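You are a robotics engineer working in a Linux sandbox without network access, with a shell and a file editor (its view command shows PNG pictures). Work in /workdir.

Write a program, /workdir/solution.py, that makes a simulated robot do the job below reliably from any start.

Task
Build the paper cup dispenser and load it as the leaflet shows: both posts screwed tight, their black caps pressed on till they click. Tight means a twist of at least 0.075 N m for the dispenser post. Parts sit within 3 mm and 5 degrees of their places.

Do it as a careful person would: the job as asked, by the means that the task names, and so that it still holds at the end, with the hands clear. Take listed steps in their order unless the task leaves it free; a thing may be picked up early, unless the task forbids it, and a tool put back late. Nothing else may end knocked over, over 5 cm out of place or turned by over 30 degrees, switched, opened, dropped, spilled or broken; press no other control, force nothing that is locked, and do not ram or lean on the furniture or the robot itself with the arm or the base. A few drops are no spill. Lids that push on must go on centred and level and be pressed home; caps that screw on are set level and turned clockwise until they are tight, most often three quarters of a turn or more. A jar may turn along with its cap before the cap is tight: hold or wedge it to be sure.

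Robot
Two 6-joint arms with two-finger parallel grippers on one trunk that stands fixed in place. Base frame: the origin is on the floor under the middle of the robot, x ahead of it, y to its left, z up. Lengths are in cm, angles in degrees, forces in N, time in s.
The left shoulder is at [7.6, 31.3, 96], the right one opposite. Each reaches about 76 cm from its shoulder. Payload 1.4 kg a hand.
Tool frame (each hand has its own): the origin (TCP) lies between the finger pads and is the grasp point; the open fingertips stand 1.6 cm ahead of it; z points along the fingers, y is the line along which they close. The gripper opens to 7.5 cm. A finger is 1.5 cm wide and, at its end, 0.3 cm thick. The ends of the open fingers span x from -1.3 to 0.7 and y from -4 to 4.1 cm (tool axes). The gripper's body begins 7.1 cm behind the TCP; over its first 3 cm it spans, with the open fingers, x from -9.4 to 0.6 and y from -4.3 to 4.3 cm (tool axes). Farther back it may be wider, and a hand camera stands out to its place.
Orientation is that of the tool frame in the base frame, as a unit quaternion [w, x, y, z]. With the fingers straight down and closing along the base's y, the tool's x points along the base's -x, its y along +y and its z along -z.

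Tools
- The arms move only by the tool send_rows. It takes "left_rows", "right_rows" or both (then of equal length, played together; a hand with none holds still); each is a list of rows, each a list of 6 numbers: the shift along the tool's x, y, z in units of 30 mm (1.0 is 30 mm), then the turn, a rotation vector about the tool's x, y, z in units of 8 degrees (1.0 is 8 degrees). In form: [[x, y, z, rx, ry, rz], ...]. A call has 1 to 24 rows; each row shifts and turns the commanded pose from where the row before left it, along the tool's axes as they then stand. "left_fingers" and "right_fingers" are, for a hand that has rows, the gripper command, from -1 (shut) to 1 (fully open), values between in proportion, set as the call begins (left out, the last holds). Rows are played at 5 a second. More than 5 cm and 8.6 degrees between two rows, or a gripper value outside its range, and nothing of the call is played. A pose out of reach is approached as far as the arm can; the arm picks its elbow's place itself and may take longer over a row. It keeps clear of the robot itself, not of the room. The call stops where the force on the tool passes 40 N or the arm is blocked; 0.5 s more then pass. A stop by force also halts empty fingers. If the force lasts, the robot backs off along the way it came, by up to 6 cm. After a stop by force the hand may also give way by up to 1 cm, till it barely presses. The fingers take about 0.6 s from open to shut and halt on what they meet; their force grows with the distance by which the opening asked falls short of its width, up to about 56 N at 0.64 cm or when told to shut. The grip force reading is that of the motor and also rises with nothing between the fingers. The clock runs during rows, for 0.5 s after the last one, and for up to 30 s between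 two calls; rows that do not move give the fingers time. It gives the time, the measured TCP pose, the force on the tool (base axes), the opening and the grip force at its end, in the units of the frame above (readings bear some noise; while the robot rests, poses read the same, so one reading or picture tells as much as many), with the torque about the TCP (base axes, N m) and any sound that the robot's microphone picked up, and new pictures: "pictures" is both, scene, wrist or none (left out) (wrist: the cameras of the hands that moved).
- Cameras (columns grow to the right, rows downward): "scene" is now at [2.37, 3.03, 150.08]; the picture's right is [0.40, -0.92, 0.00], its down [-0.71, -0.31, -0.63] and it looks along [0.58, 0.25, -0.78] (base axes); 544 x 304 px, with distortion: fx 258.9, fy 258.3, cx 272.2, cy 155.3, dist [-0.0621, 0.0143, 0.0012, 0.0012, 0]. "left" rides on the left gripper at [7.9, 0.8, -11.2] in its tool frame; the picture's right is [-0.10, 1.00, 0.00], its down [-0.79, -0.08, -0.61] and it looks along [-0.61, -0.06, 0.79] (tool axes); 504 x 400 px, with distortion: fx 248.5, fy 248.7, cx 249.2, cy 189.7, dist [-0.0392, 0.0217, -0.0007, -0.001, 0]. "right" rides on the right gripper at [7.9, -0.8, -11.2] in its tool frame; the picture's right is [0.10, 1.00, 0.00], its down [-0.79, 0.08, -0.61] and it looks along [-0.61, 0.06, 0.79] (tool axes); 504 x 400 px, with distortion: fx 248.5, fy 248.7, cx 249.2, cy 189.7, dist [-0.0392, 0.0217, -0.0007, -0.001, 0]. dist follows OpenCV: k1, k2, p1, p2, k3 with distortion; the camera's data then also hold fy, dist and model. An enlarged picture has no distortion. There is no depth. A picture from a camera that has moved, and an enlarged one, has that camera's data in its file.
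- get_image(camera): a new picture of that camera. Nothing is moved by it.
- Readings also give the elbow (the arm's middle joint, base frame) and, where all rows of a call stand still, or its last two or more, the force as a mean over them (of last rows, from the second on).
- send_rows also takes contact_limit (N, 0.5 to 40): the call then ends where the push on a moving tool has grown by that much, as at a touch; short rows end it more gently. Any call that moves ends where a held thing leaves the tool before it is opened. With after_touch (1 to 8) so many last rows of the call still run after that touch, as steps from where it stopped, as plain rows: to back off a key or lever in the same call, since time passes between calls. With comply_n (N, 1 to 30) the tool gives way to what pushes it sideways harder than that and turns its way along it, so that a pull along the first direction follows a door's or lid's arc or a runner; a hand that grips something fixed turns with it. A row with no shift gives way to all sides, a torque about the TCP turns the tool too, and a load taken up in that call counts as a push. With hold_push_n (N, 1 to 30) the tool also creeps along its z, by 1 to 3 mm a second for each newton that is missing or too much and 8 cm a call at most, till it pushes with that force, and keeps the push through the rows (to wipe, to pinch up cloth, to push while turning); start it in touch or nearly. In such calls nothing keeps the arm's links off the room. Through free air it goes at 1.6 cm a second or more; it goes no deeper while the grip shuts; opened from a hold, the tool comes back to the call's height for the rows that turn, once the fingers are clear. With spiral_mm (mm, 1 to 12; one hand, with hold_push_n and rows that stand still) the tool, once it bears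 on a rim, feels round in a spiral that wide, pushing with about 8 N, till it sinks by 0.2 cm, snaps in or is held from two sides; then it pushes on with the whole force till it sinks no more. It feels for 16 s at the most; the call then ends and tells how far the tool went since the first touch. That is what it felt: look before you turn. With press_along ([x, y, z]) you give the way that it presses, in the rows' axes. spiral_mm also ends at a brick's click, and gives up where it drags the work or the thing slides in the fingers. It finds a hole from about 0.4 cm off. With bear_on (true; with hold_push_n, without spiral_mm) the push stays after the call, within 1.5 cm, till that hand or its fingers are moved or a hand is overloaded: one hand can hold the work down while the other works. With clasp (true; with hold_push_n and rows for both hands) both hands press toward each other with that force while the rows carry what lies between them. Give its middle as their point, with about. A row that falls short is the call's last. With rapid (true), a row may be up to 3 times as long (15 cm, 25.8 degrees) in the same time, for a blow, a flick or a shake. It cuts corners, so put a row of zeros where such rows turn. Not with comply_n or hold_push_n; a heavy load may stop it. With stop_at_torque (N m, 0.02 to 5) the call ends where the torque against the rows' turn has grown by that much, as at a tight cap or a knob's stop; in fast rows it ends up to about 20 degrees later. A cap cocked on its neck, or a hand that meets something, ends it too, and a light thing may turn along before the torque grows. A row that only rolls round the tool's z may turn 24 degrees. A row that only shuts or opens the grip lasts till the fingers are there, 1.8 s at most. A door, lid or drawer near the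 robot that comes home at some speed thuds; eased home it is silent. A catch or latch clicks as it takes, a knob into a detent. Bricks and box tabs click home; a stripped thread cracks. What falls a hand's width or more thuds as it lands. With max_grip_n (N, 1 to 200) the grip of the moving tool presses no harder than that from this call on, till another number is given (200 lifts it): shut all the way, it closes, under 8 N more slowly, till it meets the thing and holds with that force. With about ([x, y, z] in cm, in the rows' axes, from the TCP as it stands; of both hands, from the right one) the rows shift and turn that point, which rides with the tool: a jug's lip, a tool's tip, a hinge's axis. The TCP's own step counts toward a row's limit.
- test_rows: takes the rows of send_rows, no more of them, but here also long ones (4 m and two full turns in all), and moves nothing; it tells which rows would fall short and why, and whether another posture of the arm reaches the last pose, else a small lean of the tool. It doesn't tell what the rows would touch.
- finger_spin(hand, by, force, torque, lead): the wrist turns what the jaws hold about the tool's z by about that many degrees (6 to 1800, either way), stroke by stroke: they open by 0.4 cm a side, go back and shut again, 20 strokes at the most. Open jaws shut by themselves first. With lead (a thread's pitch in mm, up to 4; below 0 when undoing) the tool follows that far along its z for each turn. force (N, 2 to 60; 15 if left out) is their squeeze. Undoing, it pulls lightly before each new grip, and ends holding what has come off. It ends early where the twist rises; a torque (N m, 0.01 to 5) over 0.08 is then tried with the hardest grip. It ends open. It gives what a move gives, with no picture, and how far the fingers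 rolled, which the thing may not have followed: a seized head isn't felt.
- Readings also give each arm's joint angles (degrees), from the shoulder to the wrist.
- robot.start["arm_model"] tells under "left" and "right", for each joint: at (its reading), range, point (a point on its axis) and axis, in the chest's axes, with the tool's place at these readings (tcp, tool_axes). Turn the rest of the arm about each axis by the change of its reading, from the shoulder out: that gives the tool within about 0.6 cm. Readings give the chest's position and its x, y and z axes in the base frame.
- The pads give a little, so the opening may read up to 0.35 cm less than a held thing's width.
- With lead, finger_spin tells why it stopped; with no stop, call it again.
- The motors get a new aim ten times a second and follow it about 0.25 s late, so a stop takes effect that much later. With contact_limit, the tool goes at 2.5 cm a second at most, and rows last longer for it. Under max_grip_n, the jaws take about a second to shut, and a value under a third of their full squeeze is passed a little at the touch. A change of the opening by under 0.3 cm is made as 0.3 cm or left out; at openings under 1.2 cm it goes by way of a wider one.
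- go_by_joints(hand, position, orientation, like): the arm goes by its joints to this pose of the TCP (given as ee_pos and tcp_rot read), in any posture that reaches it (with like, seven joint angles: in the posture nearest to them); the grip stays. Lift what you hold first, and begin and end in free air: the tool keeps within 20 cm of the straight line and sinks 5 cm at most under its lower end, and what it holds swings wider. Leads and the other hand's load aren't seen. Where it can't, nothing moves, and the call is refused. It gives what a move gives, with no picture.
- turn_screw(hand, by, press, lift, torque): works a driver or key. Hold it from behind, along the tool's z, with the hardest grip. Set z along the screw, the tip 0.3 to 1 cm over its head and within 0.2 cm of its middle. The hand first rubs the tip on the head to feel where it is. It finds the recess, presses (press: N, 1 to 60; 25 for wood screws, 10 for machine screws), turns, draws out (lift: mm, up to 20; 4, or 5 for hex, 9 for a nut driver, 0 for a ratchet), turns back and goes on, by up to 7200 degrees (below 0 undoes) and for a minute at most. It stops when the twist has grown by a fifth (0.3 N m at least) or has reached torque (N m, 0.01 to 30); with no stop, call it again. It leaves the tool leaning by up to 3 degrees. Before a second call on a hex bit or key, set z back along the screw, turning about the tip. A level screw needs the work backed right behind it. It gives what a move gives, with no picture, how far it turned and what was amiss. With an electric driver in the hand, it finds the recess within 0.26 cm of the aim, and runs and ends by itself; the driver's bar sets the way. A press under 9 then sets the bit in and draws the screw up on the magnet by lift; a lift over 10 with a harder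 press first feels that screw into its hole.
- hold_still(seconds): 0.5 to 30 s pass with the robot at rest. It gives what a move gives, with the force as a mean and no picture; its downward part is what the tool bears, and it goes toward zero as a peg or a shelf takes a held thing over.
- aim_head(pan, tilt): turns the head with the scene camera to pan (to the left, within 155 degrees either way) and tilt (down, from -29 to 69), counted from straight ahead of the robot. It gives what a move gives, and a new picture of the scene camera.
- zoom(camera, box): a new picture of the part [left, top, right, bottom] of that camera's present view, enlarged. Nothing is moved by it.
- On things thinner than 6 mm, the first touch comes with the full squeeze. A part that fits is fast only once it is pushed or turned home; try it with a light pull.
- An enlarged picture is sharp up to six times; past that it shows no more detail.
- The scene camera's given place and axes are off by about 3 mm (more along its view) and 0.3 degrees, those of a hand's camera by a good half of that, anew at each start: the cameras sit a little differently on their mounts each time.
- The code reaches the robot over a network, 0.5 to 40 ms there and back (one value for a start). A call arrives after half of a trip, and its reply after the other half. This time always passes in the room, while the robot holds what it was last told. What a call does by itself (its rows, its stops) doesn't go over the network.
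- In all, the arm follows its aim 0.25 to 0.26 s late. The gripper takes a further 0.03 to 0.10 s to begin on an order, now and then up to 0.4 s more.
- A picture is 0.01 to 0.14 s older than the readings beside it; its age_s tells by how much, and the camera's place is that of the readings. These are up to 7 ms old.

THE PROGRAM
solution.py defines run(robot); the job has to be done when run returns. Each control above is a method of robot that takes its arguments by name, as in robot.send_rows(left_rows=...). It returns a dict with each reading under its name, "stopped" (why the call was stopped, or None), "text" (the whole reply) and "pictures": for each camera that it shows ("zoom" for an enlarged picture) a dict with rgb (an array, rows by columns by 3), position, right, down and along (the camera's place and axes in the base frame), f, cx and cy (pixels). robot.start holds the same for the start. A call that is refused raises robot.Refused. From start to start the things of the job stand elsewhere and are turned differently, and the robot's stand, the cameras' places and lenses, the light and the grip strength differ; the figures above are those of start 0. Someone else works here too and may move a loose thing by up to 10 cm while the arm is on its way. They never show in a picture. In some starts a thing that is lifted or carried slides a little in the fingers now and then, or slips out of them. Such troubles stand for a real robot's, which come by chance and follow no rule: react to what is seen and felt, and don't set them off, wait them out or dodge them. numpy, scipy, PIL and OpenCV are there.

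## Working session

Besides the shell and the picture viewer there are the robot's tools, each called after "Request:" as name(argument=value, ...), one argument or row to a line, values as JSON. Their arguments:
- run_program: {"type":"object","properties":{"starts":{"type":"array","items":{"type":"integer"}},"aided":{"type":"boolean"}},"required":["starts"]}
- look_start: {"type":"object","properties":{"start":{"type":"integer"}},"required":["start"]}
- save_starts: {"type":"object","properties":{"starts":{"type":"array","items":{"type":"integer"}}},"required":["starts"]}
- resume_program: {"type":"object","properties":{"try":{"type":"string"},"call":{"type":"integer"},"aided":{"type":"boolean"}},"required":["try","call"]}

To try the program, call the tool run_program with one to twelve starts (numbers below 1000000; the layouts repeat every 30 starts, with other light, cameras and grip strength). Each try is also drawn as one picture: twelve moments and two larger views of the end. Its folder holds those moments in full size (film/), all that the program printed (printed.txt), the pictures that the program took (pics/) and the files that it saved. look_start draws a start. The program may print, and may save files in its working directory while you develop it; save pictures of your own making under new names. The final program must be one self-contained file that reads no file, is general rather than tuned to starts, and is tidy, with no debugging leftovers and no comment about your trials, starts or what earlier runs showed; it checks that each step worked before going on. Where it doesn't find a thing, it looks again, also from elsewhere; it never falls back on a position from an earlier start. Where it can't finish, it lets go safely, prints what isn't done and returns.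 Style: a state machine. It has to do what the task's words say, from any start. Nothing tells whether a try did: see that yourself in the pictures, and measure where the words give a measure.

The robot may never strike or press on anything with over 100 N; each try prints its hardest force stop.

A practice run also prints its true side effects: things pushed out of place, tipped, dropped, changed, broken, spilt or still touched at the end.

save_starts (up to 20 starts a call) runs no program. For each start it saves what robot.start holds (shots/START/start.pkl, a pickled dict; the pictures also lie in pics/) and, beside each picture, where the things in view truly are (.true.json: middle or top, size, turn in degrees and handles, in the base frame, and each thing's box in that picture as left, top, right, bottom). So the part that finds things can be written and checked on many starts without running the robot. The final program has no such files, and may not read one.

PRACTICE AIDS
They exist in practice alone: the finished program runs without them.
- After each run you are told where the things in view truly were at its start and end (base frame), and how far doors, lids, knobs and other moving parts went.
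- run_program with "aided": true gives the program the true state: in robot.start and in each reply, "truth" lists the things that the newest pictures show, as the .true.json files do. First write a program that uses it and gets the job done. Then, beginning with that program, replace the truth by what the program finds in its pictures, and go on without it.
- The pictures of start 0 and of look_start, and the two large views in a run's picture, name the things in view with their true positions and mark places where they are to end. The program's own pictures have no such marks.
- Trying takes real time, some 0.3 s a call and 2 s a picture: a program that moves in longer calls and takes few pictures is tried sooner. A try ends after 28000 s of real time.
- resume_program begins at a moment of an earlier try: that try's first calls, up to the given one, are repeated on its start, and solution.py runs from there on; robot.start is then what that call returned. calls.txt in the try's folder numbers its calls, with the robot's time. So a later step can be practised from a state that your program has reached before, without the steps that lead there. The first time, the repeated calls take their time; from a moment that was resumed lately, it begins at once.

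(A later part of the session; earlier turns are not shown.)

```bash
cd /workdir; cat src/45_arm.py; cat src/40_kinematics.py
```

```text
# ---------------------------------------------------------------- the arms

FULL_OPENING = 7.5
ARM_GAP = 3.0  # the robot refuses to bring its arms closer
JOINT_SIGN = {'left': vec(-1, 1, 1, 1, 1, 1), 'right': vec(1, 1, 1, 1, -1, -1)}
FRICTION = vec(0.19, 0.62, 0.35, 0.2, 0.3, 0.3)  # degrees by which a moving joint trails its aim
SCATTER = vec(0.035, 0.14, 0.25, 0.09, 0.11, 0.13)
REVERSAL = vec(1.1, 1.7, 1.3, 0.8, 1.1, 1.3)  # how many times its friction a joint takes up when it turns back
STIFFNESS = np.radians(vec(80, 75, 75, 10, 10, 10))  # N m for a degree
CLOSE = vec(0.04, 0.04, 0.25, 0.9, 0.9, 0.9)  # slack in place and in turn, along and about the base's axes
LEVER = np.radians(vec(42, 45, 35, 24, 17, 10))  # how far a degree of each joint moves the hand
CAMERA_MOUNT = {side: pose((7.9, 0.8 * sign, -11.27), turn_y(-37.6) @ turn_x(3.45 * sign) @ turn_z(90 + 4.45 * sign))
                for side, sign in (('left', 1), ('right', -1))}


# Sections of a finger, as z, least x and thickness.
FINGER = np.array([(1.6, 0, 0.17), (-1.2, -2.8, 0.66), (-4.5, -8.3, 2.0), (-6.3, -9, 2.6), (-7.3, -9, 2.3)])


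def finger_shape(sign):
    sections = [[(x, sign * y, z) for x in (back, 0.7) for y in (0, thickness)] for z, back, thickness in FINGER]
    return [Hull(sections[0] + sections[1]), Hull(sum(sections[1:], []))]


def finger_balls():
    balls = []
    for z in (1.6, 1.1, 0.6, 0, -0.6, -1.2, -1.9, -2.7, -3.6, -4.5, -5.4, -6.3):
        back, thickness = (np.interp(-z, -FINGER[:, 0], FINGER[:, k]) for k in (1, 2))
        count = 2 + int((0.7 - back) / (0.7 if z > -2 else 1.0))
        balls += [(x, y, z, 0) for x in np.linspace(back, 0.7, count) for y in (0, thickness)]
    return np.array(balls)


def hand_balls(sign):
    """Spheres, with some margin, round the palm, the gripper's motor, the camera and its bar."""
    palm = [(x, y, -7.2, 0.85) for x in np.linspace(-8.9, 0.2, 9) for y in np.linspace(-3.8, 3.8, 8)]
    rim = [(x, y, z, r) for x, y, z, r in np.add(palm, (0, 0, -1.1, 0)) if abs(y) > 3.7 or abs(x + 4.35) > 4.5]
    motor = [(-4.4, 0, z, 3.4) for z in np.arange(-10.5, -21, -2)]
    bar = [(x, sign * 0.06 * (x + 4.4), -12.3, 0.85) for x in np.arange(-1, 8, 0.9)]
    return np.array(palm + rim + motor + bar + [(8.9, sign * y, -12.1, 1.8) for y in (0.2, 1.4)])


def limb_balls(side, q):
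    """Spheres round the wrist, the motor that stands out from it, and the forearm."""
    _, points, axes = linkage(side, q)
    elbow, wrist, cross = points[:, 2], points[:, 3], points[:, 4]
    balls = [(cross + out * axes[:, 4] + share * (wrist - cross), radius)
             for out, share, radius in ((5.2, 0, 3.5), (8, 0, 3.7), (8, 0.35, 3.7), (4.5, 0.55, 4), (0, 0.5, 4.5))]
    balls += [(wrist + share * (elbow - wrist), 5.5) for share in np.linspace(0, 1, 6)]
    return np.stack([np.c_[middle, np.full(len(q), radius)] for middle, radius in balls], 1)


FINGER_BALLS = finger_balls()


class Arm:
    """One arm. Poses given to it and read from it are true ones, as far as they are known."""

    def __init__(self, link, side):
        self.link, self.side = link, side
        self.hand = Hand(side, link.belief)
        self.camera = Body(side + ' camera', CAMERA_MOUNT[side].copy(), parent=self.hand)
        link.belief.reset(self.camera, (0.15, 0.15, 0.2, 0.2, 0.2, 0.2))
        self.fingers = [Body('finger', pose(), finger_shape(sign), self.hand) for sign in (-1, 1)]
        self.hand_balls = hand_balls(JOINT_SIGN[side][4])
        self.body = Body(side + ' arm', pose())
        self.aim, self.lead, self.bias = None, np.zeros(6), np.zeros(6)
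        self.held, self.fell_short = None, False

    @property
    def pose(self):
        return self.hand.local

    @property
    def q(self):
        return self.hand.q

    def take_readings(self, reply):
        self.opening = reply[self.side + '_gripper_width']
        q = (vec(*reply[self.side + '_joint angles'])[[0, 1, 3, 4, 5, 6]] - (0, 0, 0, 0, 90, 0)) * JOINT_SIGN[self.side]
        tool, points, axes = linkage(self.side, q)
        shifts = tool[:3, :3] @ screws(tool, points, axes)[:3]
        miss = reply[self.side + '_ee_pos'] - tool[:3, 3]
        self.hand.follow(q + shifts.T @ np.linalg.solve(shifts @ shifts.T + 0.01 * np.eye(3), miss))
        if self.aim is None:
            self.forget_aim()
        for finger, sign in zip(self.fingers, (-1, 1)):
            finger.local = pose((0, sign * self.opening / 2, 0))
        self.body.shape, self.space = self.shape_at(self.pose), self.space_at(self.pose)

    def shape_at(self, tool, margin=0.0):
        """The rough shape of the arm with its hand at some pose."""
        balls = self.balls(joints_for(self.side, tool[None]), self.opening)[0]
        large, small = balls[balls[:, 3] > 1], np.maximum(balls[balls[:, 3] <= 1][::3], (-np.inf,) * 3 + (0.9,))
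        return [Balls(group + (0, 0, 0, margin)) for group in (large, small)]

    def space_at(self, tool):
        """The space that the other arm has to keep out of while this hand is at some pose."""
        return Body(self.body.name, pose(), self.shape_at(tool, ARM_GAP))

    def balls(self, q, opening, load=None):
        """Spheres round the arm and its load at each of some postures."""
        finger = FINGER_BALLS + (0, opening / 2, 0, 0)
        local = [finger, finger * (1, -1, 1, 1), self.hand_balls]
        if load is not None:
            local.append(np.c_[load, np.full(len(load), 0.1)])
        local, tool = np.vstack(local), forward(self.side, q)
        middles = local[:, :3] @ tool[:, :3, :3].transpose(0, 2, 1) + tool[:, None, :3, 3]
        radii = np.broadcast_to(local[:, 3:], middles.shape[:2] + (1,))
        return np.concatenate([np.concatenate([middles, radii], -1), limb_balls(self.side, q)], 1)

    def command(self, aims, opening=None, wait=0, **options):
        """Sends the motors' aim through a list of joint angles, after some rows of waiting for the fingers."""
        rows, last = [], forward(self.side, self.aim)
        for goal in forward(self.side, np.array(aims)):
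            count = math.ceil(max(np.divide(gap(last, goal), (4.9, 8.4)).max(), 1e-6))
            for target in [blend(last, goal, (k + 1) / count) for k in range(count)]:
                rows.append((untwist(inverse(last) @ target) / (3, 3, 3, 8, 8, 8)).round(6).tolist())
                last = target
        self.aim = aims[-1]
        rows = [[0, 0, 0, 0, 0, 0.02 * (-1) ** k] for k in range(wait)] + rows
        if opening is not None:
            options[self.side + '_fingers'] = float(np.clip(2 * opening / FULL_OPENING - 1, -1, 1))
        for first in range(0, len(rows), 24):
            reply = self.link.call('send_rows', **{self.side + '_rows': rows[first:first + 24]}, **options)
            self.fell_short = any('out of reach' in key for key in reply)
            if reply['stopped']:
                self.forget_aim()
                break
            if self.fell_short:
                self.aim = self.q + self.bias + self.lead
                break
        return reply

    def forget_aim(self):
        self.aim, self.lead = self.q, np.zeros(6)

    def run(self, path, free=True, **options):
        """Moves through a list of joint angles, leading each joint by its friction."""
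        before, aims = self.q, []
        for q in path:
            moving = np.abs(q - before) > 0.03
            self.lead = np.where(moving, np.sign(q - before) * FRICTION, self.lead)
            aims.append(q + self.bias + self.lead)
            before = q
        reply = self.command(aims, **options)
        if free and not reply['stopped'] and not self.fell_short:
            miss = path[-1] - self.q
            self.bias = self.bias + miss - 0.4 * np.clip(miss, -0.6, 0.6)
            drift = self.bias - 0.75 * np.clip(self.bias, -0.8, 0.8)
            self.aim, self.bias = self.aim - drift, self.bias - drift
        return reply

    def line(self, target, step=3.5, turn_step=7.5, **options):
        """Moves the hand straight to a pose."""
        count = math.ceil(max(np.divide(gap(self.pose, target), (step, turn_step)).max(), 1e-6))
        return self.run([self.hand.joints(blend(self.pose, target, (k + 1) / count)) for k in range(count)], **options)

    def best_nudge(self, target, point, slack):
        """The joint steps that promise most, given that every joint that moves adds some scatter."""
        _, points, axes = linkage(self.side, self.q)
        here = apply(self.pose, point)
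        effect = np.c_[np.radians(np.cross(axes, here - points)), axes].T / slack[:, None]
        miss = np.r_[apply(target, point) - here, rotvec(target[:3, :3] @ self.pose[:3, :3].T)] / slack
        best, least = None, miss @ miss
        for chosen in itertools.product((False, True), repeat=6):
            if any(chosen):
                columns = effect[:, list(chosen)]
                steps = np.linalg.solve(columns.T @ columns + 0.3 * np.eye(sum(chosen)), columns.T @ miss)
                cost = norm(miss - columns @ steps) ** 2 + norm(columns * SCATTER[list(chosen)]) ** 2
                if cost < least:
                    best, least = np.zeros(6), cost
                    best[list(chosen)] = steps
        return best, norm(miss)

    def nudge(self, steps):
        moving = steps != 0
        reverse = moving & (np.sign(steps) != np.sign(self.lead))
        self.lead = np.where(moving, np.sign(steps) * FRICTION, self.lead)
        change = min(0.85, 2.5 / np.abs(steps).max()) * steps + reverse * self.lead * REVERSAL
        self.command([self.aim + change * share for share in (0.7, 1)])

    def settle(self, target, point=(0, 0, 0), slack=CLOSE, tries=8):
        """Nudges the joints until a point of the hand is within some slack of where the target has it."""
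        for _ in range(tries):
            steps, miss = self.best_nudge(target, point, slack)
            if steps is None or miss < 1:
                return True
            self.nudge(steps)
            if self.fell_short:
                break
            bias = np.clip(self.aim - self.q - self.lead, self.bias - 0.2, self.bias + 0.2)
            self.bias = np.where(steps != 0, bias, self.bias)
        return False

    def owed(self, point):
        """How far the aim lies under the hand, friction apart. It grows where the hand is held up."""
        here, aimed = forward(self.side, np.array([self.q, self.aim - self.bias - self.lead]))
        return (apply(here, point) - apply(aimed, point))[2]

    def feed(self, target, point, slack=None, push=0.8):
        """Sinks with a point over its target and tells whether it got there. With a slack, it steers on the way."""
        for _ in range(40):
            height, owed = -self.miss(target, point)[2], max(self.owed(point), 0)
            if height < 0.06 or owed > push:
                break
            steps = None
            if slack is not None:
                steps, _ = self.best_nudge(raised(target, height - 0.25), point, slack * (1.5, 1.5, 0.3, 1, 1, 1))
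            if steps is None:
                stride = min(0.8, height + 0.1, push + 0.4 - owed)
                path = [self.hand.joints(raised(target, height - owed - share * stride)) for share in (0.5, 1)]
                self.run(path, free=False)
            else:
                self.nudge(steps)
            if self.fell_short:
                break
        return height < 0.06

    def flex(self, force, point):
        """How far the aim has to lead the joints for a point of the hand to push with some force."""
        _, points, axes = linkage(self.side, self.q)
        return np.cross(axes, (apply(self.pose, point) - points) / 100) @ force / STIFFNESS

    def wiggle(self, point, force, twist_too=0.0):
        """Pushes a point of the hand sideways, round and round and ever harder, so that a part finds its hole."""
        share = np.linspace(0.15, 1, 22)
        upright = self.pose[2, :3]
        spin = np.r_[np.radians(np.cross(point, upright)), upright]
        turning = np.linalg.solve(screws(*linkage(self.side, self.q)), spin)
        aims = [self.aim + s * (self.flex(force * heading(50 * k), point) + twist_too * math.sin(1.3 * k) * turning)
                for k, s in enumerate(share)]
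        return self.command(aims + [self.aim])

    def press(self, point, force):
        """Pushes straight down with a point of the hand and eases off again."""
        lead = self.flex(-force * UP, point)
        return self.command([self.aim + share * lead for share in (0.2, 0.4, 0.6, 0.8, 0.95, 1, 0.99, 1, 0.6, 0.3, 0)])

    def follow(self, q, room):
        """Moves along a route, the more slowly the less room there is."""
        q = np.vstack([joints_for(self.side, self.pose), q])
        strides = norm(np.diff(q, axis=0) * LEVER, axis=1)
        left = np.cumsum(strides[::-1])[::-1]
        pace = np.minimum(np.clip(1 + 1.6 * ndimage.minimum_filter1d(room, 3), 1, 4.5), 1.2 + 0.6 * left)
        time = np.r_[0, np.cumsum(np.maximum(strides / pace, np.abs(np.diff(q, axis=0)).max(1) / 7.5))]
        moments = np.linspace(0, time[-1], math.ceil(time[-1] + 1e-6) + 1)[1:]
        tools = forward(self.side, np.stack([np.interp(moments, time, joint) for joint in q.T], 1))
        return self.run([self.hand.joints(tool) for tool in tools])

    def miss(self, target, point=(0, 0, 0)):
        return apply(target, point) - apply(self.pose, point)

    def open(self, width, **options):
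        return self.command([self.aim], opening=width, **options)

    def grip(self, force):
        self.open(0, max_grip_n=force)

    @property
    def load(self):
        """Points on the part in hand, in the tool's axes."""
        return None if self.held is None else apply(self.held.local, self.held.kind.skin)


class Link:
    """The robot, with the newest readings handed on to the arms."""

    def __init__(self, robot):
        self.robot, self.belief, self.sounds = robot, Belief(), ''
        self.arms = {side: Arm(self, side) for side in ARM_BASE}
        self.hand_on(robot.start)
        self.lenses = {**robot.start['pictures'], **self.call('aim_head', pan=0, tilt=56)['pictures']}
        self.head = Body('scene camera', camera_pose(self.lenses['scene']))
        self.belief.reset(self.head, (0.3, 0.3, 0.45, 0.3, 0.3, 0.3))

    def call(self, name, **arguments):
        reply = getattr(self.robot, name)(**arguments)
        self.hand_on(reply)
        self.sounds += str(reply.get('heard', ''))
        return reply

    def hand_on(self, reply):
        if 'left_ee_pos' in reply:
            for arm in self.arms.values():
                arm.take_readings(reply)

    def camera(self, name):
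        return self.head if name == 'scene' else self.arms[name].camera

    def blockers(self, name):
        hands = [body for arm in self.arms.values() for body in [arm.hand] + arm.fingers]
        return hands + [arm.body for side, arm in self.arms.items() if side != name]

    def frame(self, name, points, border):
        """The middle and the size of the part of a camera's view that holds some points, and the whole view's size."""
        lens = self.lenses[name]
        full = vec(*lens['rgb'].shape[1::-1])
        if points is None:
            return full / 2, full, full
        local = apply(inverse(self.camera(name).pose), points)
        flat = local[:, :2] / np.maximum(local[:, 2:], 2)
        square = np.minimum((flat ** 2).sum(1, keepdims=True), 2)
        stretch = 1 + lens['dist'][0] * square + lens['dist'][1] * square ** 2
        pixels = flat * stretch * lens['f'] + (lens['cx'], lens['cy'])
        pixels = np.clip(pixels, 0, full)
        margin = border * lens['f'] / max(local[:, 2].mean(), 2)
        return (pixels.min(0) + pixels.max(0)) / 2, np.ptp(pixels, axis=0) + 2 * margin, full

    def zoom(self, name, middle, size, full):
        middle = np.clip(middle, size / 2, full - size / 2)
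        window = np.r_[middle - size / 2, middle + size / 2].tolist()
        return self.call('zoom', camera=name, box=window)['pictures']['zoom']

    def picture(self, name, points=None):
        """A picture from a camera: the whole view, or enlarged to some points."""
        middle, span, full = self.frame(name, points, 1.0)
        data = self.zoom(name, middle, full * np.clip((span / full).max(), 1 / 6, 1), full)
        return Picture(data, self.camera(name), self.blockers(name))

    def panorama(self, name, points, columns):
        """A sharp picture of some points, put together from enlarged ones."""
        middle, span, full = self.frame(name, points, 0)
        counts = vec(columns, math.ceil(columns * span[1] / span[0] - 0.1))
        pitch = span / counts
        places = itertools.product(*[np.arange(count) - (count - 1) / 2 for count in counts])
        tiles = [self.zoom(name, middle + place * pitch, np.minimum(pitch + 14, full), full) for place in places]
        return Picture(stitched(tiles), self.camera(name), self.blockers(name))


def stitched(tiles):
    """One picture from some that share their camera's place and axes."""
    f = max(tile['f'] for tile in tiles)
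    starts = [-vec(tile['cx'], tile['cy']) * f / tile['f'] for tile in tiles]
    ends = [start + vec(*tile['rgb'].shape[1::-1]) * f / tile['f'] for start, tile in zip(starts, tiles)]
    low = np.min(starts, 0)
    size, total = (np.max(ends, 0) - low).astype(int), 0
    for start, tile in zip(starts, tiles):
        scale = f / tile['f']
        fades = [np.minimum(np.bartlett(count) * count / 40, 1) for count in tile['rgb'].shape[:2]]
        weight = 1e-3 + np.outer(*fades) ** 2
        layers = np.dstack([tile['rgb'] * weight[..., None], weight]).astype(np.float32)
        matrix = np.c_[scale * np.eye(2), start - low + (scale - 1) / 2]
        total = total + cv2.warpAffine(layers, matrix, tuple(size), borderMode=cv2.BORDER_REPLICATE)
    return dict(rgb=np.rint(total[..., :3] / total[..., 3:]).astype(np.uint8), f=f, cx=-low[0], cy=-low[1])


def camera_pose(data):
    u, _, v = np.linalg.svd(np.stack([data['right'], data['down'], data['along']], 1))
    return pose(data['position'], u @ v)
# ---------------------------------------------------------------- arm kinematics
# Joints, alike for both arms: swivel, shoulder, elbow, wrist pitch, wrist yaw, roll.
# All functions take single values or stacks of them.

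ARM_BASE = {'left': vec(6, 30, 96), 'right': vec(6, -30, 96)}
SHOULDER_OUT, UPPER_ARM, FOREARM, WRIST_LINK, WRIST_TO_TCP = 2.0, 26.4, vec(24.5, 0, 6), 7.4, vec(-4.4, 0, -16.63)
PLAY = 0.2
JOINT_LOW, JOINT_HIGH = vec(-100, -45, 28, -88, -88, -118), vec(100, 118, 162, 88, 88, 118)


def about(axis, angle):
    c, s = np.cos(np.radians(angle)), np.sin(np.radians(angle))
    i, j = (axis + 1) % 3, (axis + 2) % 3
    out = np.zeros(np.shape(angle) + (3, 3))
    out[..., axis, axis], out[..., i, i], out[..., j, j], out[..., i, j], out[..., j, i] = 1, c, c, -s, s
    return out


def linkage(side, q):
    """The tool's pose, and a point and the direction of each joint's axis."""
    swivel = about(2, q[..., 0])
    pitch = swivel @ about(1, q[..., 1] + q[..., 2] + q[..., 3] - 180)
    rolled = pitch @ about(0, q[..., 4]) @ about(2, q[..., 5])
    shoulder = ARM_BASE[side] + SHOULDER_OUT * swivel[..., 0]
    elbow = shoulder + UPPER_ARM * (swivel @ about(1, q[..., 1]))[..., 2]
    wrist = elbow + swivel @ about(1, q[..., 1] + q[..., 2] - 90) @ FOREARM
    cross = wrist - WRIST_LINK * pitch[..., 2]
    tool = np.zeros(q.shape[:-1] + (4, 4))
    tool[..., :3, :3], tool[..., :3, 3], tool[..., 3, 3] = rolled @ FINGERS_DOWN, cross + rolled @ WRIST_TO_TCP, 1
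    points = np.stack([0 * cross + ARM_BASE[side], shoulder, elbow, wrist, cross, cross], -2)
    axes = np.stack([swivel[..., 2]] + 3 * [swivel[..., 1]] + [pitch[..., 0], rolled[..., 2]], -2)
    return tool, points, axes


def forward(side, q):
    return linkage(side, q)[0]


def joints_for(side, tool):
    """Joint angles for a tool pose. Out of reach, the elbow's angle is far under its limit."""
    rolled = tool[..., :3, :3] @ FINGERS_DOWN
    cross = tool[..., :3, 3] - rolled @ WRIST_TO_TCP - ARM_BASE[side]
    swivel = np.degrees(np.arctan2(cross[..., 1], cross[..., 0]))
    local = about(2, -swivel) @ rolled
    yaw = -np.degrees(np.arcsin(np.clip(local[..., 1, 2], -1, 1)))
    pitch = np.arctan2(local[..., 0, 2], local[..., 2, 2])
    roll = np.degrees(np.arctan2(local[..., 1, 0], local[..., 1, 1]))
    out = np.hypot(cross[..., 0], cross[..., 1]) - SHOULDER_OUT + WRIST_LINK * np.sin(pitch)
    up = cross[..., 2] + WRIST_LINK * np.cos(pitch)
    length = norm(FOREARM)
    cosine = (out ** 2 + up ** 2 - UPPER_ARM ** 2 - length ** 2) / (2 * UPPER_ARM * length)
    bend = np.arccos(np.clip(cosine, -1, 1))
    shoulder = np.degrees(np.arctan2(out, up) - np.arctan2(length * np.sin(bend), UPPER_ARM + length * np.cos(bend)))
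    elbow = np.degrees(bend + math.atan2(FOREARM[2], FOREARM[0]))
    wrist = np.degrees(pitch) + 180 - shoulder - elbow
    return np.stack([swivel, shoulder, elbow - 100 * np.maximum(cosine - 1, 0), wrist, yaw, roll], -1)


def joint_room(q):
    """Degrees from the nearest joint limit."""
    return np.minimum(q - JOINT_LOW, JOINT_HIGH - q).min(-1)


def screws(tool, points, axes):
    """Steps of the tool, in its own axes, for a degree of turn about each of some lines."""
    return np.c_[np.radians(np.cross(axes, tool[:3, 3] - points)) @ tool[:3, :3], axes @ tool[:3, :3]].T


PALM = [box((-9.4, 0.7), (-4.3, 4.3), (-10.1, -6.5)), box((-7.6, -1.2), (-3.2, 3.2), (-20, -10))]


class Hand(Body):
    """A hand, which truly is some way from where the motors say.

    Its terms in the filter are joint offsets, sag under gravity, shifts of base and tool, the joints'
    play, and a remainder that holds only near the present posture.
    """
    LOCAL = vec(0.09, 0.09, 0.09, 0.2, 0.2, 0.2)
    SPREAD = np.r_[0.5, 1.0, 1.0, 2.0, 2.0, 1.2, 0.15, 0.15, 1.2, 1.2, 0.3, 0.3, 0.3, 0.5, 0.5, 0.5,
                   0.1, 0.1, 0.1, 0.3, 0.3, 0.3, 0.08, 0.05, 0.05, 0.05, 0.08, 0.08, LOCAL]

    def __init__(self, side, belief):
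        super().__init__(side + ' hand', pose(), PALM)
        self.side, self.belief, self.terms = side, belief, np.zeros(len(self.SPREAD))
        self.q, self.play = None, np.zeros(6)
        self.terms[22] = -0.17
        belief.reset(self, self.SPREAD)

    def basis(self, q=None, play=None):
        tool, points, axes = linkage(self.side, self.q if q is None else q)
        joints = screws(tool, points, axes)
        masses = np.vstack([points[2], points[3], apply(tool, (-4.4, 0, -12))])
        load = [np.cross(axes[j], (masses[first:] - points[j]).sum(0))[2] * 0.09
                for j, first in ((1, 0), (2, 1), (3, 2), (4, 2))]
        shifts = np.vstack([tool[:3, :3].T, np.zeros((3, 3))])
        tilts = screws(tool, np.tile(points[0], (3, 1)), np.eye(3))
        play = self.play if play is None else play
        return np.hstack([joints, joints[:, 1:5] * load, shifts, tilts, np.eye(6), joints * play, np.eye(6)])

    def correct(self, change):
        self.terms = self.terms + change
        self.local = forward(self.side, self.q) @ twist(self.basis() @ self.terms)

    def follow(self, q):
        """Takes in new joint readings. The local remainder fades as the joints move."""
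        if self.q is not None and np.abs(q - self.q).max() > 0.12:
            self.play = np.clip(self.play + (q - self.q) / PLAY, -1, 1)
            kept = math.exp(-norm(q - self.q) / 40)
            factors = np.r_[np.ones(len(self.terms) - 6), np.full(6, kept)]
            self.terms = self.terms * factors
            self.belief.scale(self, factors)
            self.belief.loosen(self, (factors < 1) * self.SPREAD * math.sqrt(max(1 - kept ** 2, 0.06)))
        self.q = q
        self.correct(0)

    def joints(self, target):
        """The joint readings at which the hand truly has this pose."""
        q, play = joints_for(self.side, target), self.play
        for _ in range(2):
            q = joints_for(self.side, target @ inverse(twist(self.basis(q, play) @ self.terms)))
            play = np.clip(self.play + (q - self.q) / PLAY, -1, 1)
        return q
```

```bash
cd /workdir; cat src/60_bench.py; cat src/30_fit.py
```

```text
# ---------------------------------------------------------------- keeping track of the things

CAMERAS = ('scene', 'left', 'right')
OVERVIEW = np.array([(x, y, z) for x, z, half in ((22, 73, 54), (80, 73, 56), (66, 93, 50))
                     for y in (-half, 0, half)], float)
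SEEN, PLAIN = 0.26, 0.35  # the least support for a thing's edges if it is there, and if it is there beyond doubt


class Setback(Exception):
    """Something didn't work out, and things have to be found anew."""


class Bench:
    """Knows where the things are, and keeps that knowledge up to date by looking."""

    def __init__(self, link):
        self.link, self.belief = link, link.belief
        self.parts = [Part(kind, pose(rotation=turn_z(90))) for kind in KINDS for _ in range(kind.count)]
        self.foot, self.front = self.of(FOOT)[0], None
        self.phantoms = []  # sightings that a closer look didn't bear out

    def of(self, kind):
        return [part for part in self.parts if part.kind is kind]

    @property
    def things(self):
        """The things whose places are known."""
        return [part for part in self.parts if part.located and (part.parent is not self.foot or self.foot.located)]

    @property
    def missing(self):
        return [part for part in self.parts if not part.located and part.kind not in (LEAFLET, BOARD)]

    def besides(self, part):
        return [thing for thing in self.things if not thing.rides_on(part)]

    def place(self, part, where, parent, root):
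        """Takes a part to be at a pose, with a spread given as the square root of a covariance."""
        part.put(where, parent)
        part.located, part.score = True, 0
        self.belief.reset(part, root @ root.T)

    def pictures(self, *views):
        return [self.link.picture(*view) for view in views]

    def panorama(self, camera):
        return self.link.panorama(camera, OVERVIEW, 3 if camera == 'scene' else 2)

    def correct(self, pictures, expected=()):
        """Corrects all poses by some pictures, unless a thing that they should show isn't there."""
        fit = self.belief.fit(pictures, self.things)
        for part in expected:
            support, count = fit.match(part)
            if count > 15 and support < 0.8 * SEEN:
                fit.undo()
                part.located = False
                raise Setback('the %s is not where it was' % part.name)
        self.belief.accept(fit)
        return fit

    def best_of(self, pictures, part, starts, spread):
        """Fits a part from several poses, of which the first is the likeliest, and leaves it at the best."""
        results = []
        for start in starts:
            part.put(start, part.parent)
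            support, count = Fit(pictures, [part], [part], spread(part), self.things).match()
            results.append((support * count / (count + 5) * (0.87 if results else 1), part.local))
        score, part.local = max(results, key=lambda result: result[0])
        return score

    # ------------------------------------------------------------ things on the table

    def survey(self):
        """Looks with all cameras for the things whose places aren't known."""
        wholes = self.pictures(*[(camera,) for camera in CAMERAS])
        panoramas = [self.panorama(camera) for camera in CAMERAS]
        self.complete(wholes[:1], [LEAFLET])
        search = self.complete(panoramas[:1], [BOARD, FOOT])
        if self.things:
            nearest = min(thing.corners()[:, 0].min() for thing in self.things)
            self.front = self.front or search.scans[0].front_edge(nearest - 1)
            for pictures in (wholes[:1], wholes[1:2], wholes[2:], panoramas):
                self.correct(pictures)
            self.complete(panoramas, KINDS[2:])

    def complete(self, pictures, kinds):
        known = self.things
        search = Search(pictures, known, self.front or BENCH[0][0], self.phantoms)
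        for part in self.parts:
            if part.kind in kinds and not part.located:
                sighting = search.find(part.kind)
                if sighting.score > (SURE if part.kind in (LEAFLET, BOARD) else DOUBTFUL):
                    twins = [sighting.part.pose @ turned for turned in part.kind.turns]
                    part.put(min(twins, key=lambda twin: gap(twin, part.pose)[1]) if part is self.foot else twins[0])
                    self.place(part, part.pose, None, rest_spread(part, 0.6))
                    known[:] = self.things
                    self.belief.accept(self.belief.fit(pictures, [part], known))
        return search

    def check(self):
        """Forgets the places of the things that the scene camera no longer sees there."""
        search = Search([self.panorama('scene')], self.things)
        built = [thing for thing in self.things if thing.rides_on(self.foot)]
        for part in self.things:
            if part is self.foot and len(built) > 1:
                self.check_dispenser(search.pictures, built)
            elif part.parent is None and part.kind is not LEAFLET:
                search.known[:] = self.besides(part)
                search.prepare(part.kind)
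                twin = Part(part.kind, part.pose)
                score = search.judge(twin)
                hidden = search.scans[0].colour(part)[1] < 0.5
                if not hidden and (score < 0.5 * part.score or score < 0.1 or norm(twin.middle - part.middle) > 0.8):
                    part.located = False
                part.score = score * (not hidden)

    def check_dispenser(self, pictures, built):
        """Follows the foot and what is built on it where they have been pushed a little, else forgets their place."""
        foot = self.foot
        fit = Fit(pictures, built, [foot], rest_spread(foot, 0.8), self.things)
        seen_at, foot.score = foot.pose, fit.match()[0]
        fit.undo()
        foot.located = foot.score > 1.2 * PLAIN
        if foot.located and differ(foot.pose, seen_at, 0.25, 1):
            self.place(foot, seen_at, None, rest_spread(foot))
            self.correct(pictures)

    def examine(self, part):
        """Makes sure, in enlarged pictures, that a part is there and which way round it lies."""
        kind, starts = part.kind, [part.pose]
        pictures = self.pictures(*[(camera, part.corners()) for camera in CAMERAS])
        if kind.round and len(kind.sides) == 1:
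            starts.append(part.pose @ kind.flip)
        if kind is CAP:
            turned = [pose(rotation=turn_z(yaw)) @ rest for rest in kind.rests for yaw in kind.yaws(rest, 1.2)]
            starts += [shifted(start, part.middle - apply(start, (0, 0, kind.height / 2))) for start in turned]
        needed = SEEN if kind is TUBE or is_among(part, self.phantoms) else PLAIN
        part.located = self.best_of(pictures, part, starts, rest_spread) > needed
        if part.located:
            self.place(part, part.pose, None, rest_spread(part))
            self.correct(pictures)
        else:
            self.phantoms.append(Part(kind, part.pose))

    # ------------------------------------------------------------ things in the hand and on the foot

    def expect_slip(self, part, size=1.0):
        root = size * slip_spread(part)
        self.belief.loosen(part, root @ root.T)

    def find_in_hand(self, arm, *cameras):
        """Finds how the part sits in the fingers, even after a slide, and tells whether it could."""
        part, tool = arm.held, arm.pose @ pose(FINGERTIP / 2)
        pictures = self.pictures(*[(camera, part.corners()) for camera in (arm.side, *cameras)])
        slides = np.diag((0.8, 0, 0.8, 0, 12, 0))[[0, 2, 4]]
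        steps = [np.zeros(6)] + [sign * step for sign in (-1, 1) for step in slides]
        starts = [tool @ twist(step) @ inverse(tool) @ part.pose for step in steps + [2.2 * step for step in steps[1:]]]
        if not part.kind.round:
            pivot = pose(tool[:3, 3], part.pose[:3, :3])
            starts += [pivot @ pose(rotation=turn_z(yaw)) @ inverse(pivot) @ part.pose for yaw in (-24, -12, 12, 24)]
        before = part.local
        found = self.best_of(pictures, part, starts, lambda held: 2 * slip_spread(held)) > 0.7 * SEEN
        if not found:
            part.local = before
        self.place(part, part.pose, arm.hand, slip_spread(part))
        self.correct(pictures)
        return found

    def find_on_foot(self, part, place, cameras):
        """Looks for a part at its place on the foot and on the way down there, and tells whether it is there."""
        fitting = part.kind.fitting
        heights = [0, 0.4, 0.8, *np.arange(1.4, fitting.rims[0].height - fitting.seat + 0.8, 0.8)]
        starts = [self.foot.pose @ raised(place, height) for height in heights]
        part.put(starts[0], self.foot)
        part.located = False
        pictures = self.pictures(*[(camera, part.corners((-1, heights[-1] + part.kind.height))) for camera in cameras])
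        self.correct(pictures)
        part.located = self.best_of(pictures, part, starts, seat_spread) > 0.8 * SEEN
        if part.located:
            self.place(part, part.pose, self.foot, seat_spread(part))
            self.correct(pictures)
        return part.located


def slip_spread(part):
    tool = part.parent.pose
    return spread_of(part, tool[:3, :3], apply(tool, FINGERTIP / 2), (0.15, 0.07, 0.15, 1.5, 2.2, 1.5))


def seat_spread(part):
    return spread_of(part, np.eye(3), part.position, (0.1, 0.1, 0.2, 2.5, 2.5, 1))
# ---------------------------------------------------------------- fitting shapes to pictures

# Brightness and two hues, which bear less noise.
CHANNELS = np.float32([[0.58, -1.8, -1.0], [0.58, 1.8, -1.0], [0.58, 0, 2.0]])
GREENNESS = np.linalg.inv(CHANNELS) @ np.float32([-0.75, 1, -0.25])
GLASS_GREENNESS = 8.5


class Picture:
    """An undistorted picture and the body of the camera that took it."""

    def __init__(self, data, camera, blockers=()):
        self.rgb, self.f, self.centre = data['rgb'], data['f'], vec(data['cx'], data['cy']) - 0.5
        self.camera, self.blockers = camera, list(blockers)
        self.size = vec(self.rgb.shape[1], self.rgb.shape[0])
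        level = max(float(np.percentile(self.rgb[::4, ::4], 75)), 40.0)
        self.smooth = cv2.GaussianBlur(np.sqrt((self.rgb.astype(np.float32) + 6) / level) * 100 @ CHANNELS, (0, 0), 0.9)
        self.noise = 0.15 + float(np.median(norm(np.diff(self.smooth[::5], axis=1), axis=2)))

    def project(self, points):
        local = apply(inverse(self.camera.pose), points)
        return local[..., :2] / np.maximum(local[..., 2:], 0.5) * self.f + self.centre

    def ray(self, pixels):
        flat = (np.asarray(pixels, float) - self.centre) / self.f
        return np.concatenate([flat, np.ones_like(flat[..., :1])], -1) @ self.camera.pose[:3, :3].T

    def inside(self, pixels, border=3):
        return ((pixels > border) & (pixels < self.size - 1 - border)).all(-1)

    def sample(self, image, pixels):
        pixels = pixels.astype(np.float32)
        return cv2.remap(image, pixels[..., 0], pixels[..., 1], cv2.INTER_LINEAR, borderMode=cv2.BORDER_REPLICATE)


class Outline:
    """The edge points of one body that one picture should show."""

    def __init__(self, picture, body, others=(), pitch=7.0, screened=True):
        self.picture, self.body = picture, body
        place, camera = body.pose, picture.camera.pose
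        eye = camera[:3, 3]
        middle = apply(place, (body.shape[0].low + body.shape[0].high) / 2)
        spacing = np.clip(pitch * norm(middle - eye) / picture.f, 0.08, 1.5)
        curves = [c for solid in body.shape for c in solid.edges(apply(inverse(place), eye), spacing)]
        points = apply(place, np.vstack([c[0] for c in curves]))
        tangents = np.vstack([c[1] for c in curves]) @ place[:3, :3].T
        keep = np.flatnonzero(picture.inside(picture.project(points)) & ((points - eye) @ camera[:3, 2] > 2))
        keep = keep[~body.hides(points[keep], eye, -0.03)]
        for other in others:
            if other is not body:
                keep = keep[~other.hides(points[keep], eye, -0.03)]
        for other in picture.blockers if screened else ():
            keep = keep[~other.hides(points[keep], eye, 0.25)]
        self.points, tangents = points[keep], tangents[keep]
        self.pixels = picture.project(self.points)
        along = picture.project(self.points + 0.01 * tangents / norm(tangents, axis=1)[:, None]) - self.pixels
        self.along = along / np.maximum(norm(along, axis=1), 1e-9)[:, None]
        self.across = self.along[:, ::-1] * (1, -1)
        local = apply(inverse(camera), self.points)
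        self.scale = picture.f / local[:, 2]
        pull = np.c_[self.across, -(self.across * local[:, :2]).sum(1) / local[:, 2]]
        self.pull = (pull * self.scale[:, None]) @ camera[:3, :3].T

    def __len__(self):
        return len(self.points)

    def jacobian(self, body):
        """Pixels that each point moves across its edge for a step of the body, in the body's axes."""
        sign = int(self.body.rides_on(body)) - int(self.picture.camera.rides_on(body))
        place = body.pose
        moment = np.radians(np.cross(self.points - place[:3, 3], self.pull))
        return sign * np.c_[self.pull @ place[:3, :3], moment @ place[:3, :3]]

    def crossings(self, reach):
        """The pixels at whole steps across each point."""
        return self.pixels[:, None] + np.arange(-reach, reach + 1)[:, None] * self.across[:, None]

    def strips(self, reach, shifts):
        """The colours at those pixels, for each of some shifts along the edge."""
        pixels = self.crossings(reach)
        return np.array([self.picture.sample(self.picture.smooth, pixels + k * self.along[:, None]) for k in shifts])

    def contrast(self, reach):
        """Edge strength at whole pixel steps across each point."""
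        strips = self.strips(reach + 1, (-2.5, 0, 2.5))
        mean = strips.mean(0)
        slope = norm(mean[:, 2:] - mean[:, :-2], axis=2) / 2
        return np.maximum(slope - norm(strips[2] - strips[0], axis=2)[:, 1:-1] / 8, 0) / self.picture.noise

    def tinting(self, reach):
        """The same for glass, which draws the colours behind it toward its own green."""
        green = self.strips(reach + 5, (-5, -2.5, 0, 2.5, 5)).mean(0) @ GREENNESS - GLASS_GREENNESS
        fine, coarse = np.abs(ndimage.gaussian_filter1d(green, 1)), np.abs(ndimage.uniform_filter1d(green, 3))
        lasting = np.clip((coarse[:, 8:-2] - coarse[:, 2:-8]) / 0.8, 0, 1)
        return 7.5 * np.maximum(fine[:, 6:-4] - fine[:, 4:-6], 0) * lasting

    def candidates(self, reach, count):
        """Offsets and weights of the strongest edges across each point."""
        slope = self.tinting(reach) if self.body.shape[0].clear else self.contrast(reach)
        slope = slope * self.picture.inside(self.crossings(reach), 1)
        left, mid, right = slope[:, :-2], slope[:, 1:-1], slope[:, 2:]
        peaks = np.where((mid > left) & (mid >= right), mid, 0)
        best = np.argsort(-peaks, axis=1)[:, :count]
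        left, mid, right, peaks = (np.take_along_axis(a, best, 1) for a in (left, mid, right, peaks))
        fine = np.clip(0.5 * (right - left) / np.maximum(2 * mid - left - right, 1e-6), -0.5, 0.5)
        peaks = np.maximum(peaks - 0.7, 0)
        return best + 1 - reach + fine, peaks / (peaks + 2.0)


def coarse_search(jacobian, start, offsets, weights, reach):
    """Looks, by sampling, for the step that puts most points on edges."""
    rng = np.random.default_rng(0)
    thin = slice(None, None, 1 + len(jacobian) // 500)
    jacobian, offsets, weights = jacobian[thin], offsets[thin], weights[thin]
    _, effect, ways = np.linalg.svd(jacobian, full_matrices=False)
    ways = ways[:max(1, (effect > 0.6 * math.sqrt(len(jacobian))).sum())]
    jacobian, start = (jacobian @ ways.T).astype(np.float32), ways @ start
    steps = np.arange(-reach, reach + 1)
    rows = np.arange(len(jacobian)) * len(steps)
    seeds, spread, blur = -start[None], 1.15, max(reach / 9, 1.5)
    for count, kept in ((4000, 24), (2400, 12), (1500, 6), (1200, 1)):
        table = (weights[..., None] * np.exp(-0.5 * ((steps - offsets[..., None]) / blur) ** 2)).max(1)
        table = table - 0.5 * table.mean(1, keepdims=True)
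        table[:, [0, -1]] = 0
        trials = seeds[np.arange(count) % len(seeds)] + spread * rng.standard_normal((count, len(start)))
        trials[:len(seeds)] = seeds
        moves = np.clip(np.rint(trials.astype(np.float32) @ jacobian.T).astype(int) + reach, 0, 2 * reach)
        score = table.ravel()[moves + rows].mean(1) - 0.002 * ((trials + start) ** 2).sum(1)
        seeds = trials[np.argsort(-score)[:kept]]
        spread, blur = spread * 0.36, max(blur * 0.62, 1.2)
    return seeds[0] @ ways


class Fit:
    """Moves the loose bodies until the edges of the parts lie on the edges in the pictures.

    root is a square root of the covariance of the loose bodies' poses, each in its own axes.
    """

    def __init__(self, pictures, parts, loose, root, others=(), search=True):
        self.pictures, self.parts, self.others = pictures, parts, list(parts) + [o for o in others if o not in parts]
        self.loose, self.root = loose, root
        self.priors = [body.local.copy() for body in loose]
        self.state = np.zeros(root.shape[1])
        self.covariance = np.eye(len(self.state))
        self.outlines, self.support = [], np.zeros(0)
        for reach in ([None] if search else []) + [9, 5]:
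            self.improve(reach)

    def improve(self, reach):
        outlines = [Outline(picture, part, self.others) for picture in self.pictures for part in self.parts]
        self.outlines = outlines = [o for o in outlines if len(o) > 3]
        if not outlines:
            return
        jacobian = np.vstack([np.hstack([o.jacobian(body) for body in self.loose]) for o in outlines]) @ self.root
        search = reach is None
        if search:
            reach = int(np.clip(2.8 * np.percentile(norm(jacobian, axis=1), 85), 9, 110))
        found = [o.candidates(reach, 3 + reach // 9) for o in outlines]
        offsets, weights = np.vstack([f[0] for f in found]), np.vstack([f[1] for f in found])
        scale = np.concatenate([o.scale for o in outlines])
        step = coarse_search(jacobian, self.state, offsets, weights, reach) if search else 0 * self.state
        floor = 0.6 + 0.012 * scale
        for width in np.geomspace(max(reach / 22, 2.5) if reach > 5 else 1.2, 0.5, 9):
            spread = np.hypot(floor, width)
            miss = offsets - (jacobian @ step)[:, None]
            share = weights * np.exp(-0.5 * (miss / spread[:, None]) ** 2)
            self.support = share.max(1)
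            share /= share.sum(1, keepdims=True) + 0.12
            trust = share.sum(1) / spread ** 2 * 0.4
            normal = (jacobian.T * trust) @ jacobian + np.eye(len(step))
            push = jacobian.T @ ((share * miss).sum(1) / spread ** 2 * 0.4) - self.state - step
            step = step + np.linalg.solve(normal, push)
        self.state, self.covariance = self.state + step, np.linalg.inv(normal)
        for body, prior, change in zip(self.loose, self.priors, (self.root @ self.state).reshape(-1, 6)):
            body.local = prior @ twist(change)

    def match(self, body=None):
        """Mean support, from 0 to 1, that the pictures give to a part's edges, and how many points show."""
        if not self.outlines:
            return 0.0, 0
        mine = np.concatenate([np.full(len(o), body in (None, o.body)) for o in self.outlines])
        return (float(self.support[mine].mean()) if mine.any() else 0.0), int(mine.sum())

    def undo(self):
        for body, prior in zip(self.loose, self.priors):
            body.local = prior


class Belief:
    """A Kalman filter over the poses of all bodies: hands, cameras and parts."""
    JITTER = vec(0.008, 0.008, 0.008, 0.03, 0.03, 0.03)

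    def __init__(self):
        self.slots, self.covariance = {}, np.zeros((0, 0))

    def reset(self, body, spread):
        """Forgets what was known of a body. spread is a covariance or a list of standard deviations."""
        if body not in self.slots:
            self.slots[body] = slice(len(self.covariance), len(self.covariance) + len(spread))
            self.covariance = np.pad(self.covariance, (0, len(spread)))
        self.scale(body, np.zeros(len(spread)))
        self.loosen(body, spread)

    def scale(self, body, factors):
        self.covariance[self.slots[body]] *= factors[:, None]
        self.covariance[:, self.slots[body]] *= factors

    def loosen(self, body, spread):
        slot = self.slots[body]
        self.covariance[slot, slot] += np.diag(np.square(spread)) if np.ndim(spread) == 1 else spread

    def mapping(self, bodies):
        out = np.zeros((len(bodies), 6, len(self.covariance)))
        for rows, body in zip(out, bodies):
            rows[:, self.slots[body]] = body.basis()
        return out.reshape(6 * len(bodies), -1)

    def fit(self, pictures, parts, others=(), search=True):
        """Fits parts to pictures. The result counts only once it is accepted."""
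        seen = list(parts) + [picture.camera for picture in pictures]
        loose = [body for body in self.slots if any(s.rides_on(body) for s in seen)]
        mapping = self.mapping(loose)
        jitter = np.diag(np.tile(self.JITTER, len(loose)) ** 2)
        variances, ways = np.linalg.eigh(mapping @ self.covariance @ mapping.T + jitter)
        fit = Fit(pictures, parts, loose, ways * np.sqrt(variances), others, search)
        fit.gain = self.covariance @ mapping.T @ ways / np.sqrt(variances)
        return fit

    def accept(self, fit):
        fit.undo()
        change = fit.gain @ fit.state
        self.covariance = self.covariance - fit.gain @ (np.eye(len(fit.state)) - fit.covariance) @ fit.gain.T
        for body, slot in self.slots.items():
            body.correct(change[slot])
```

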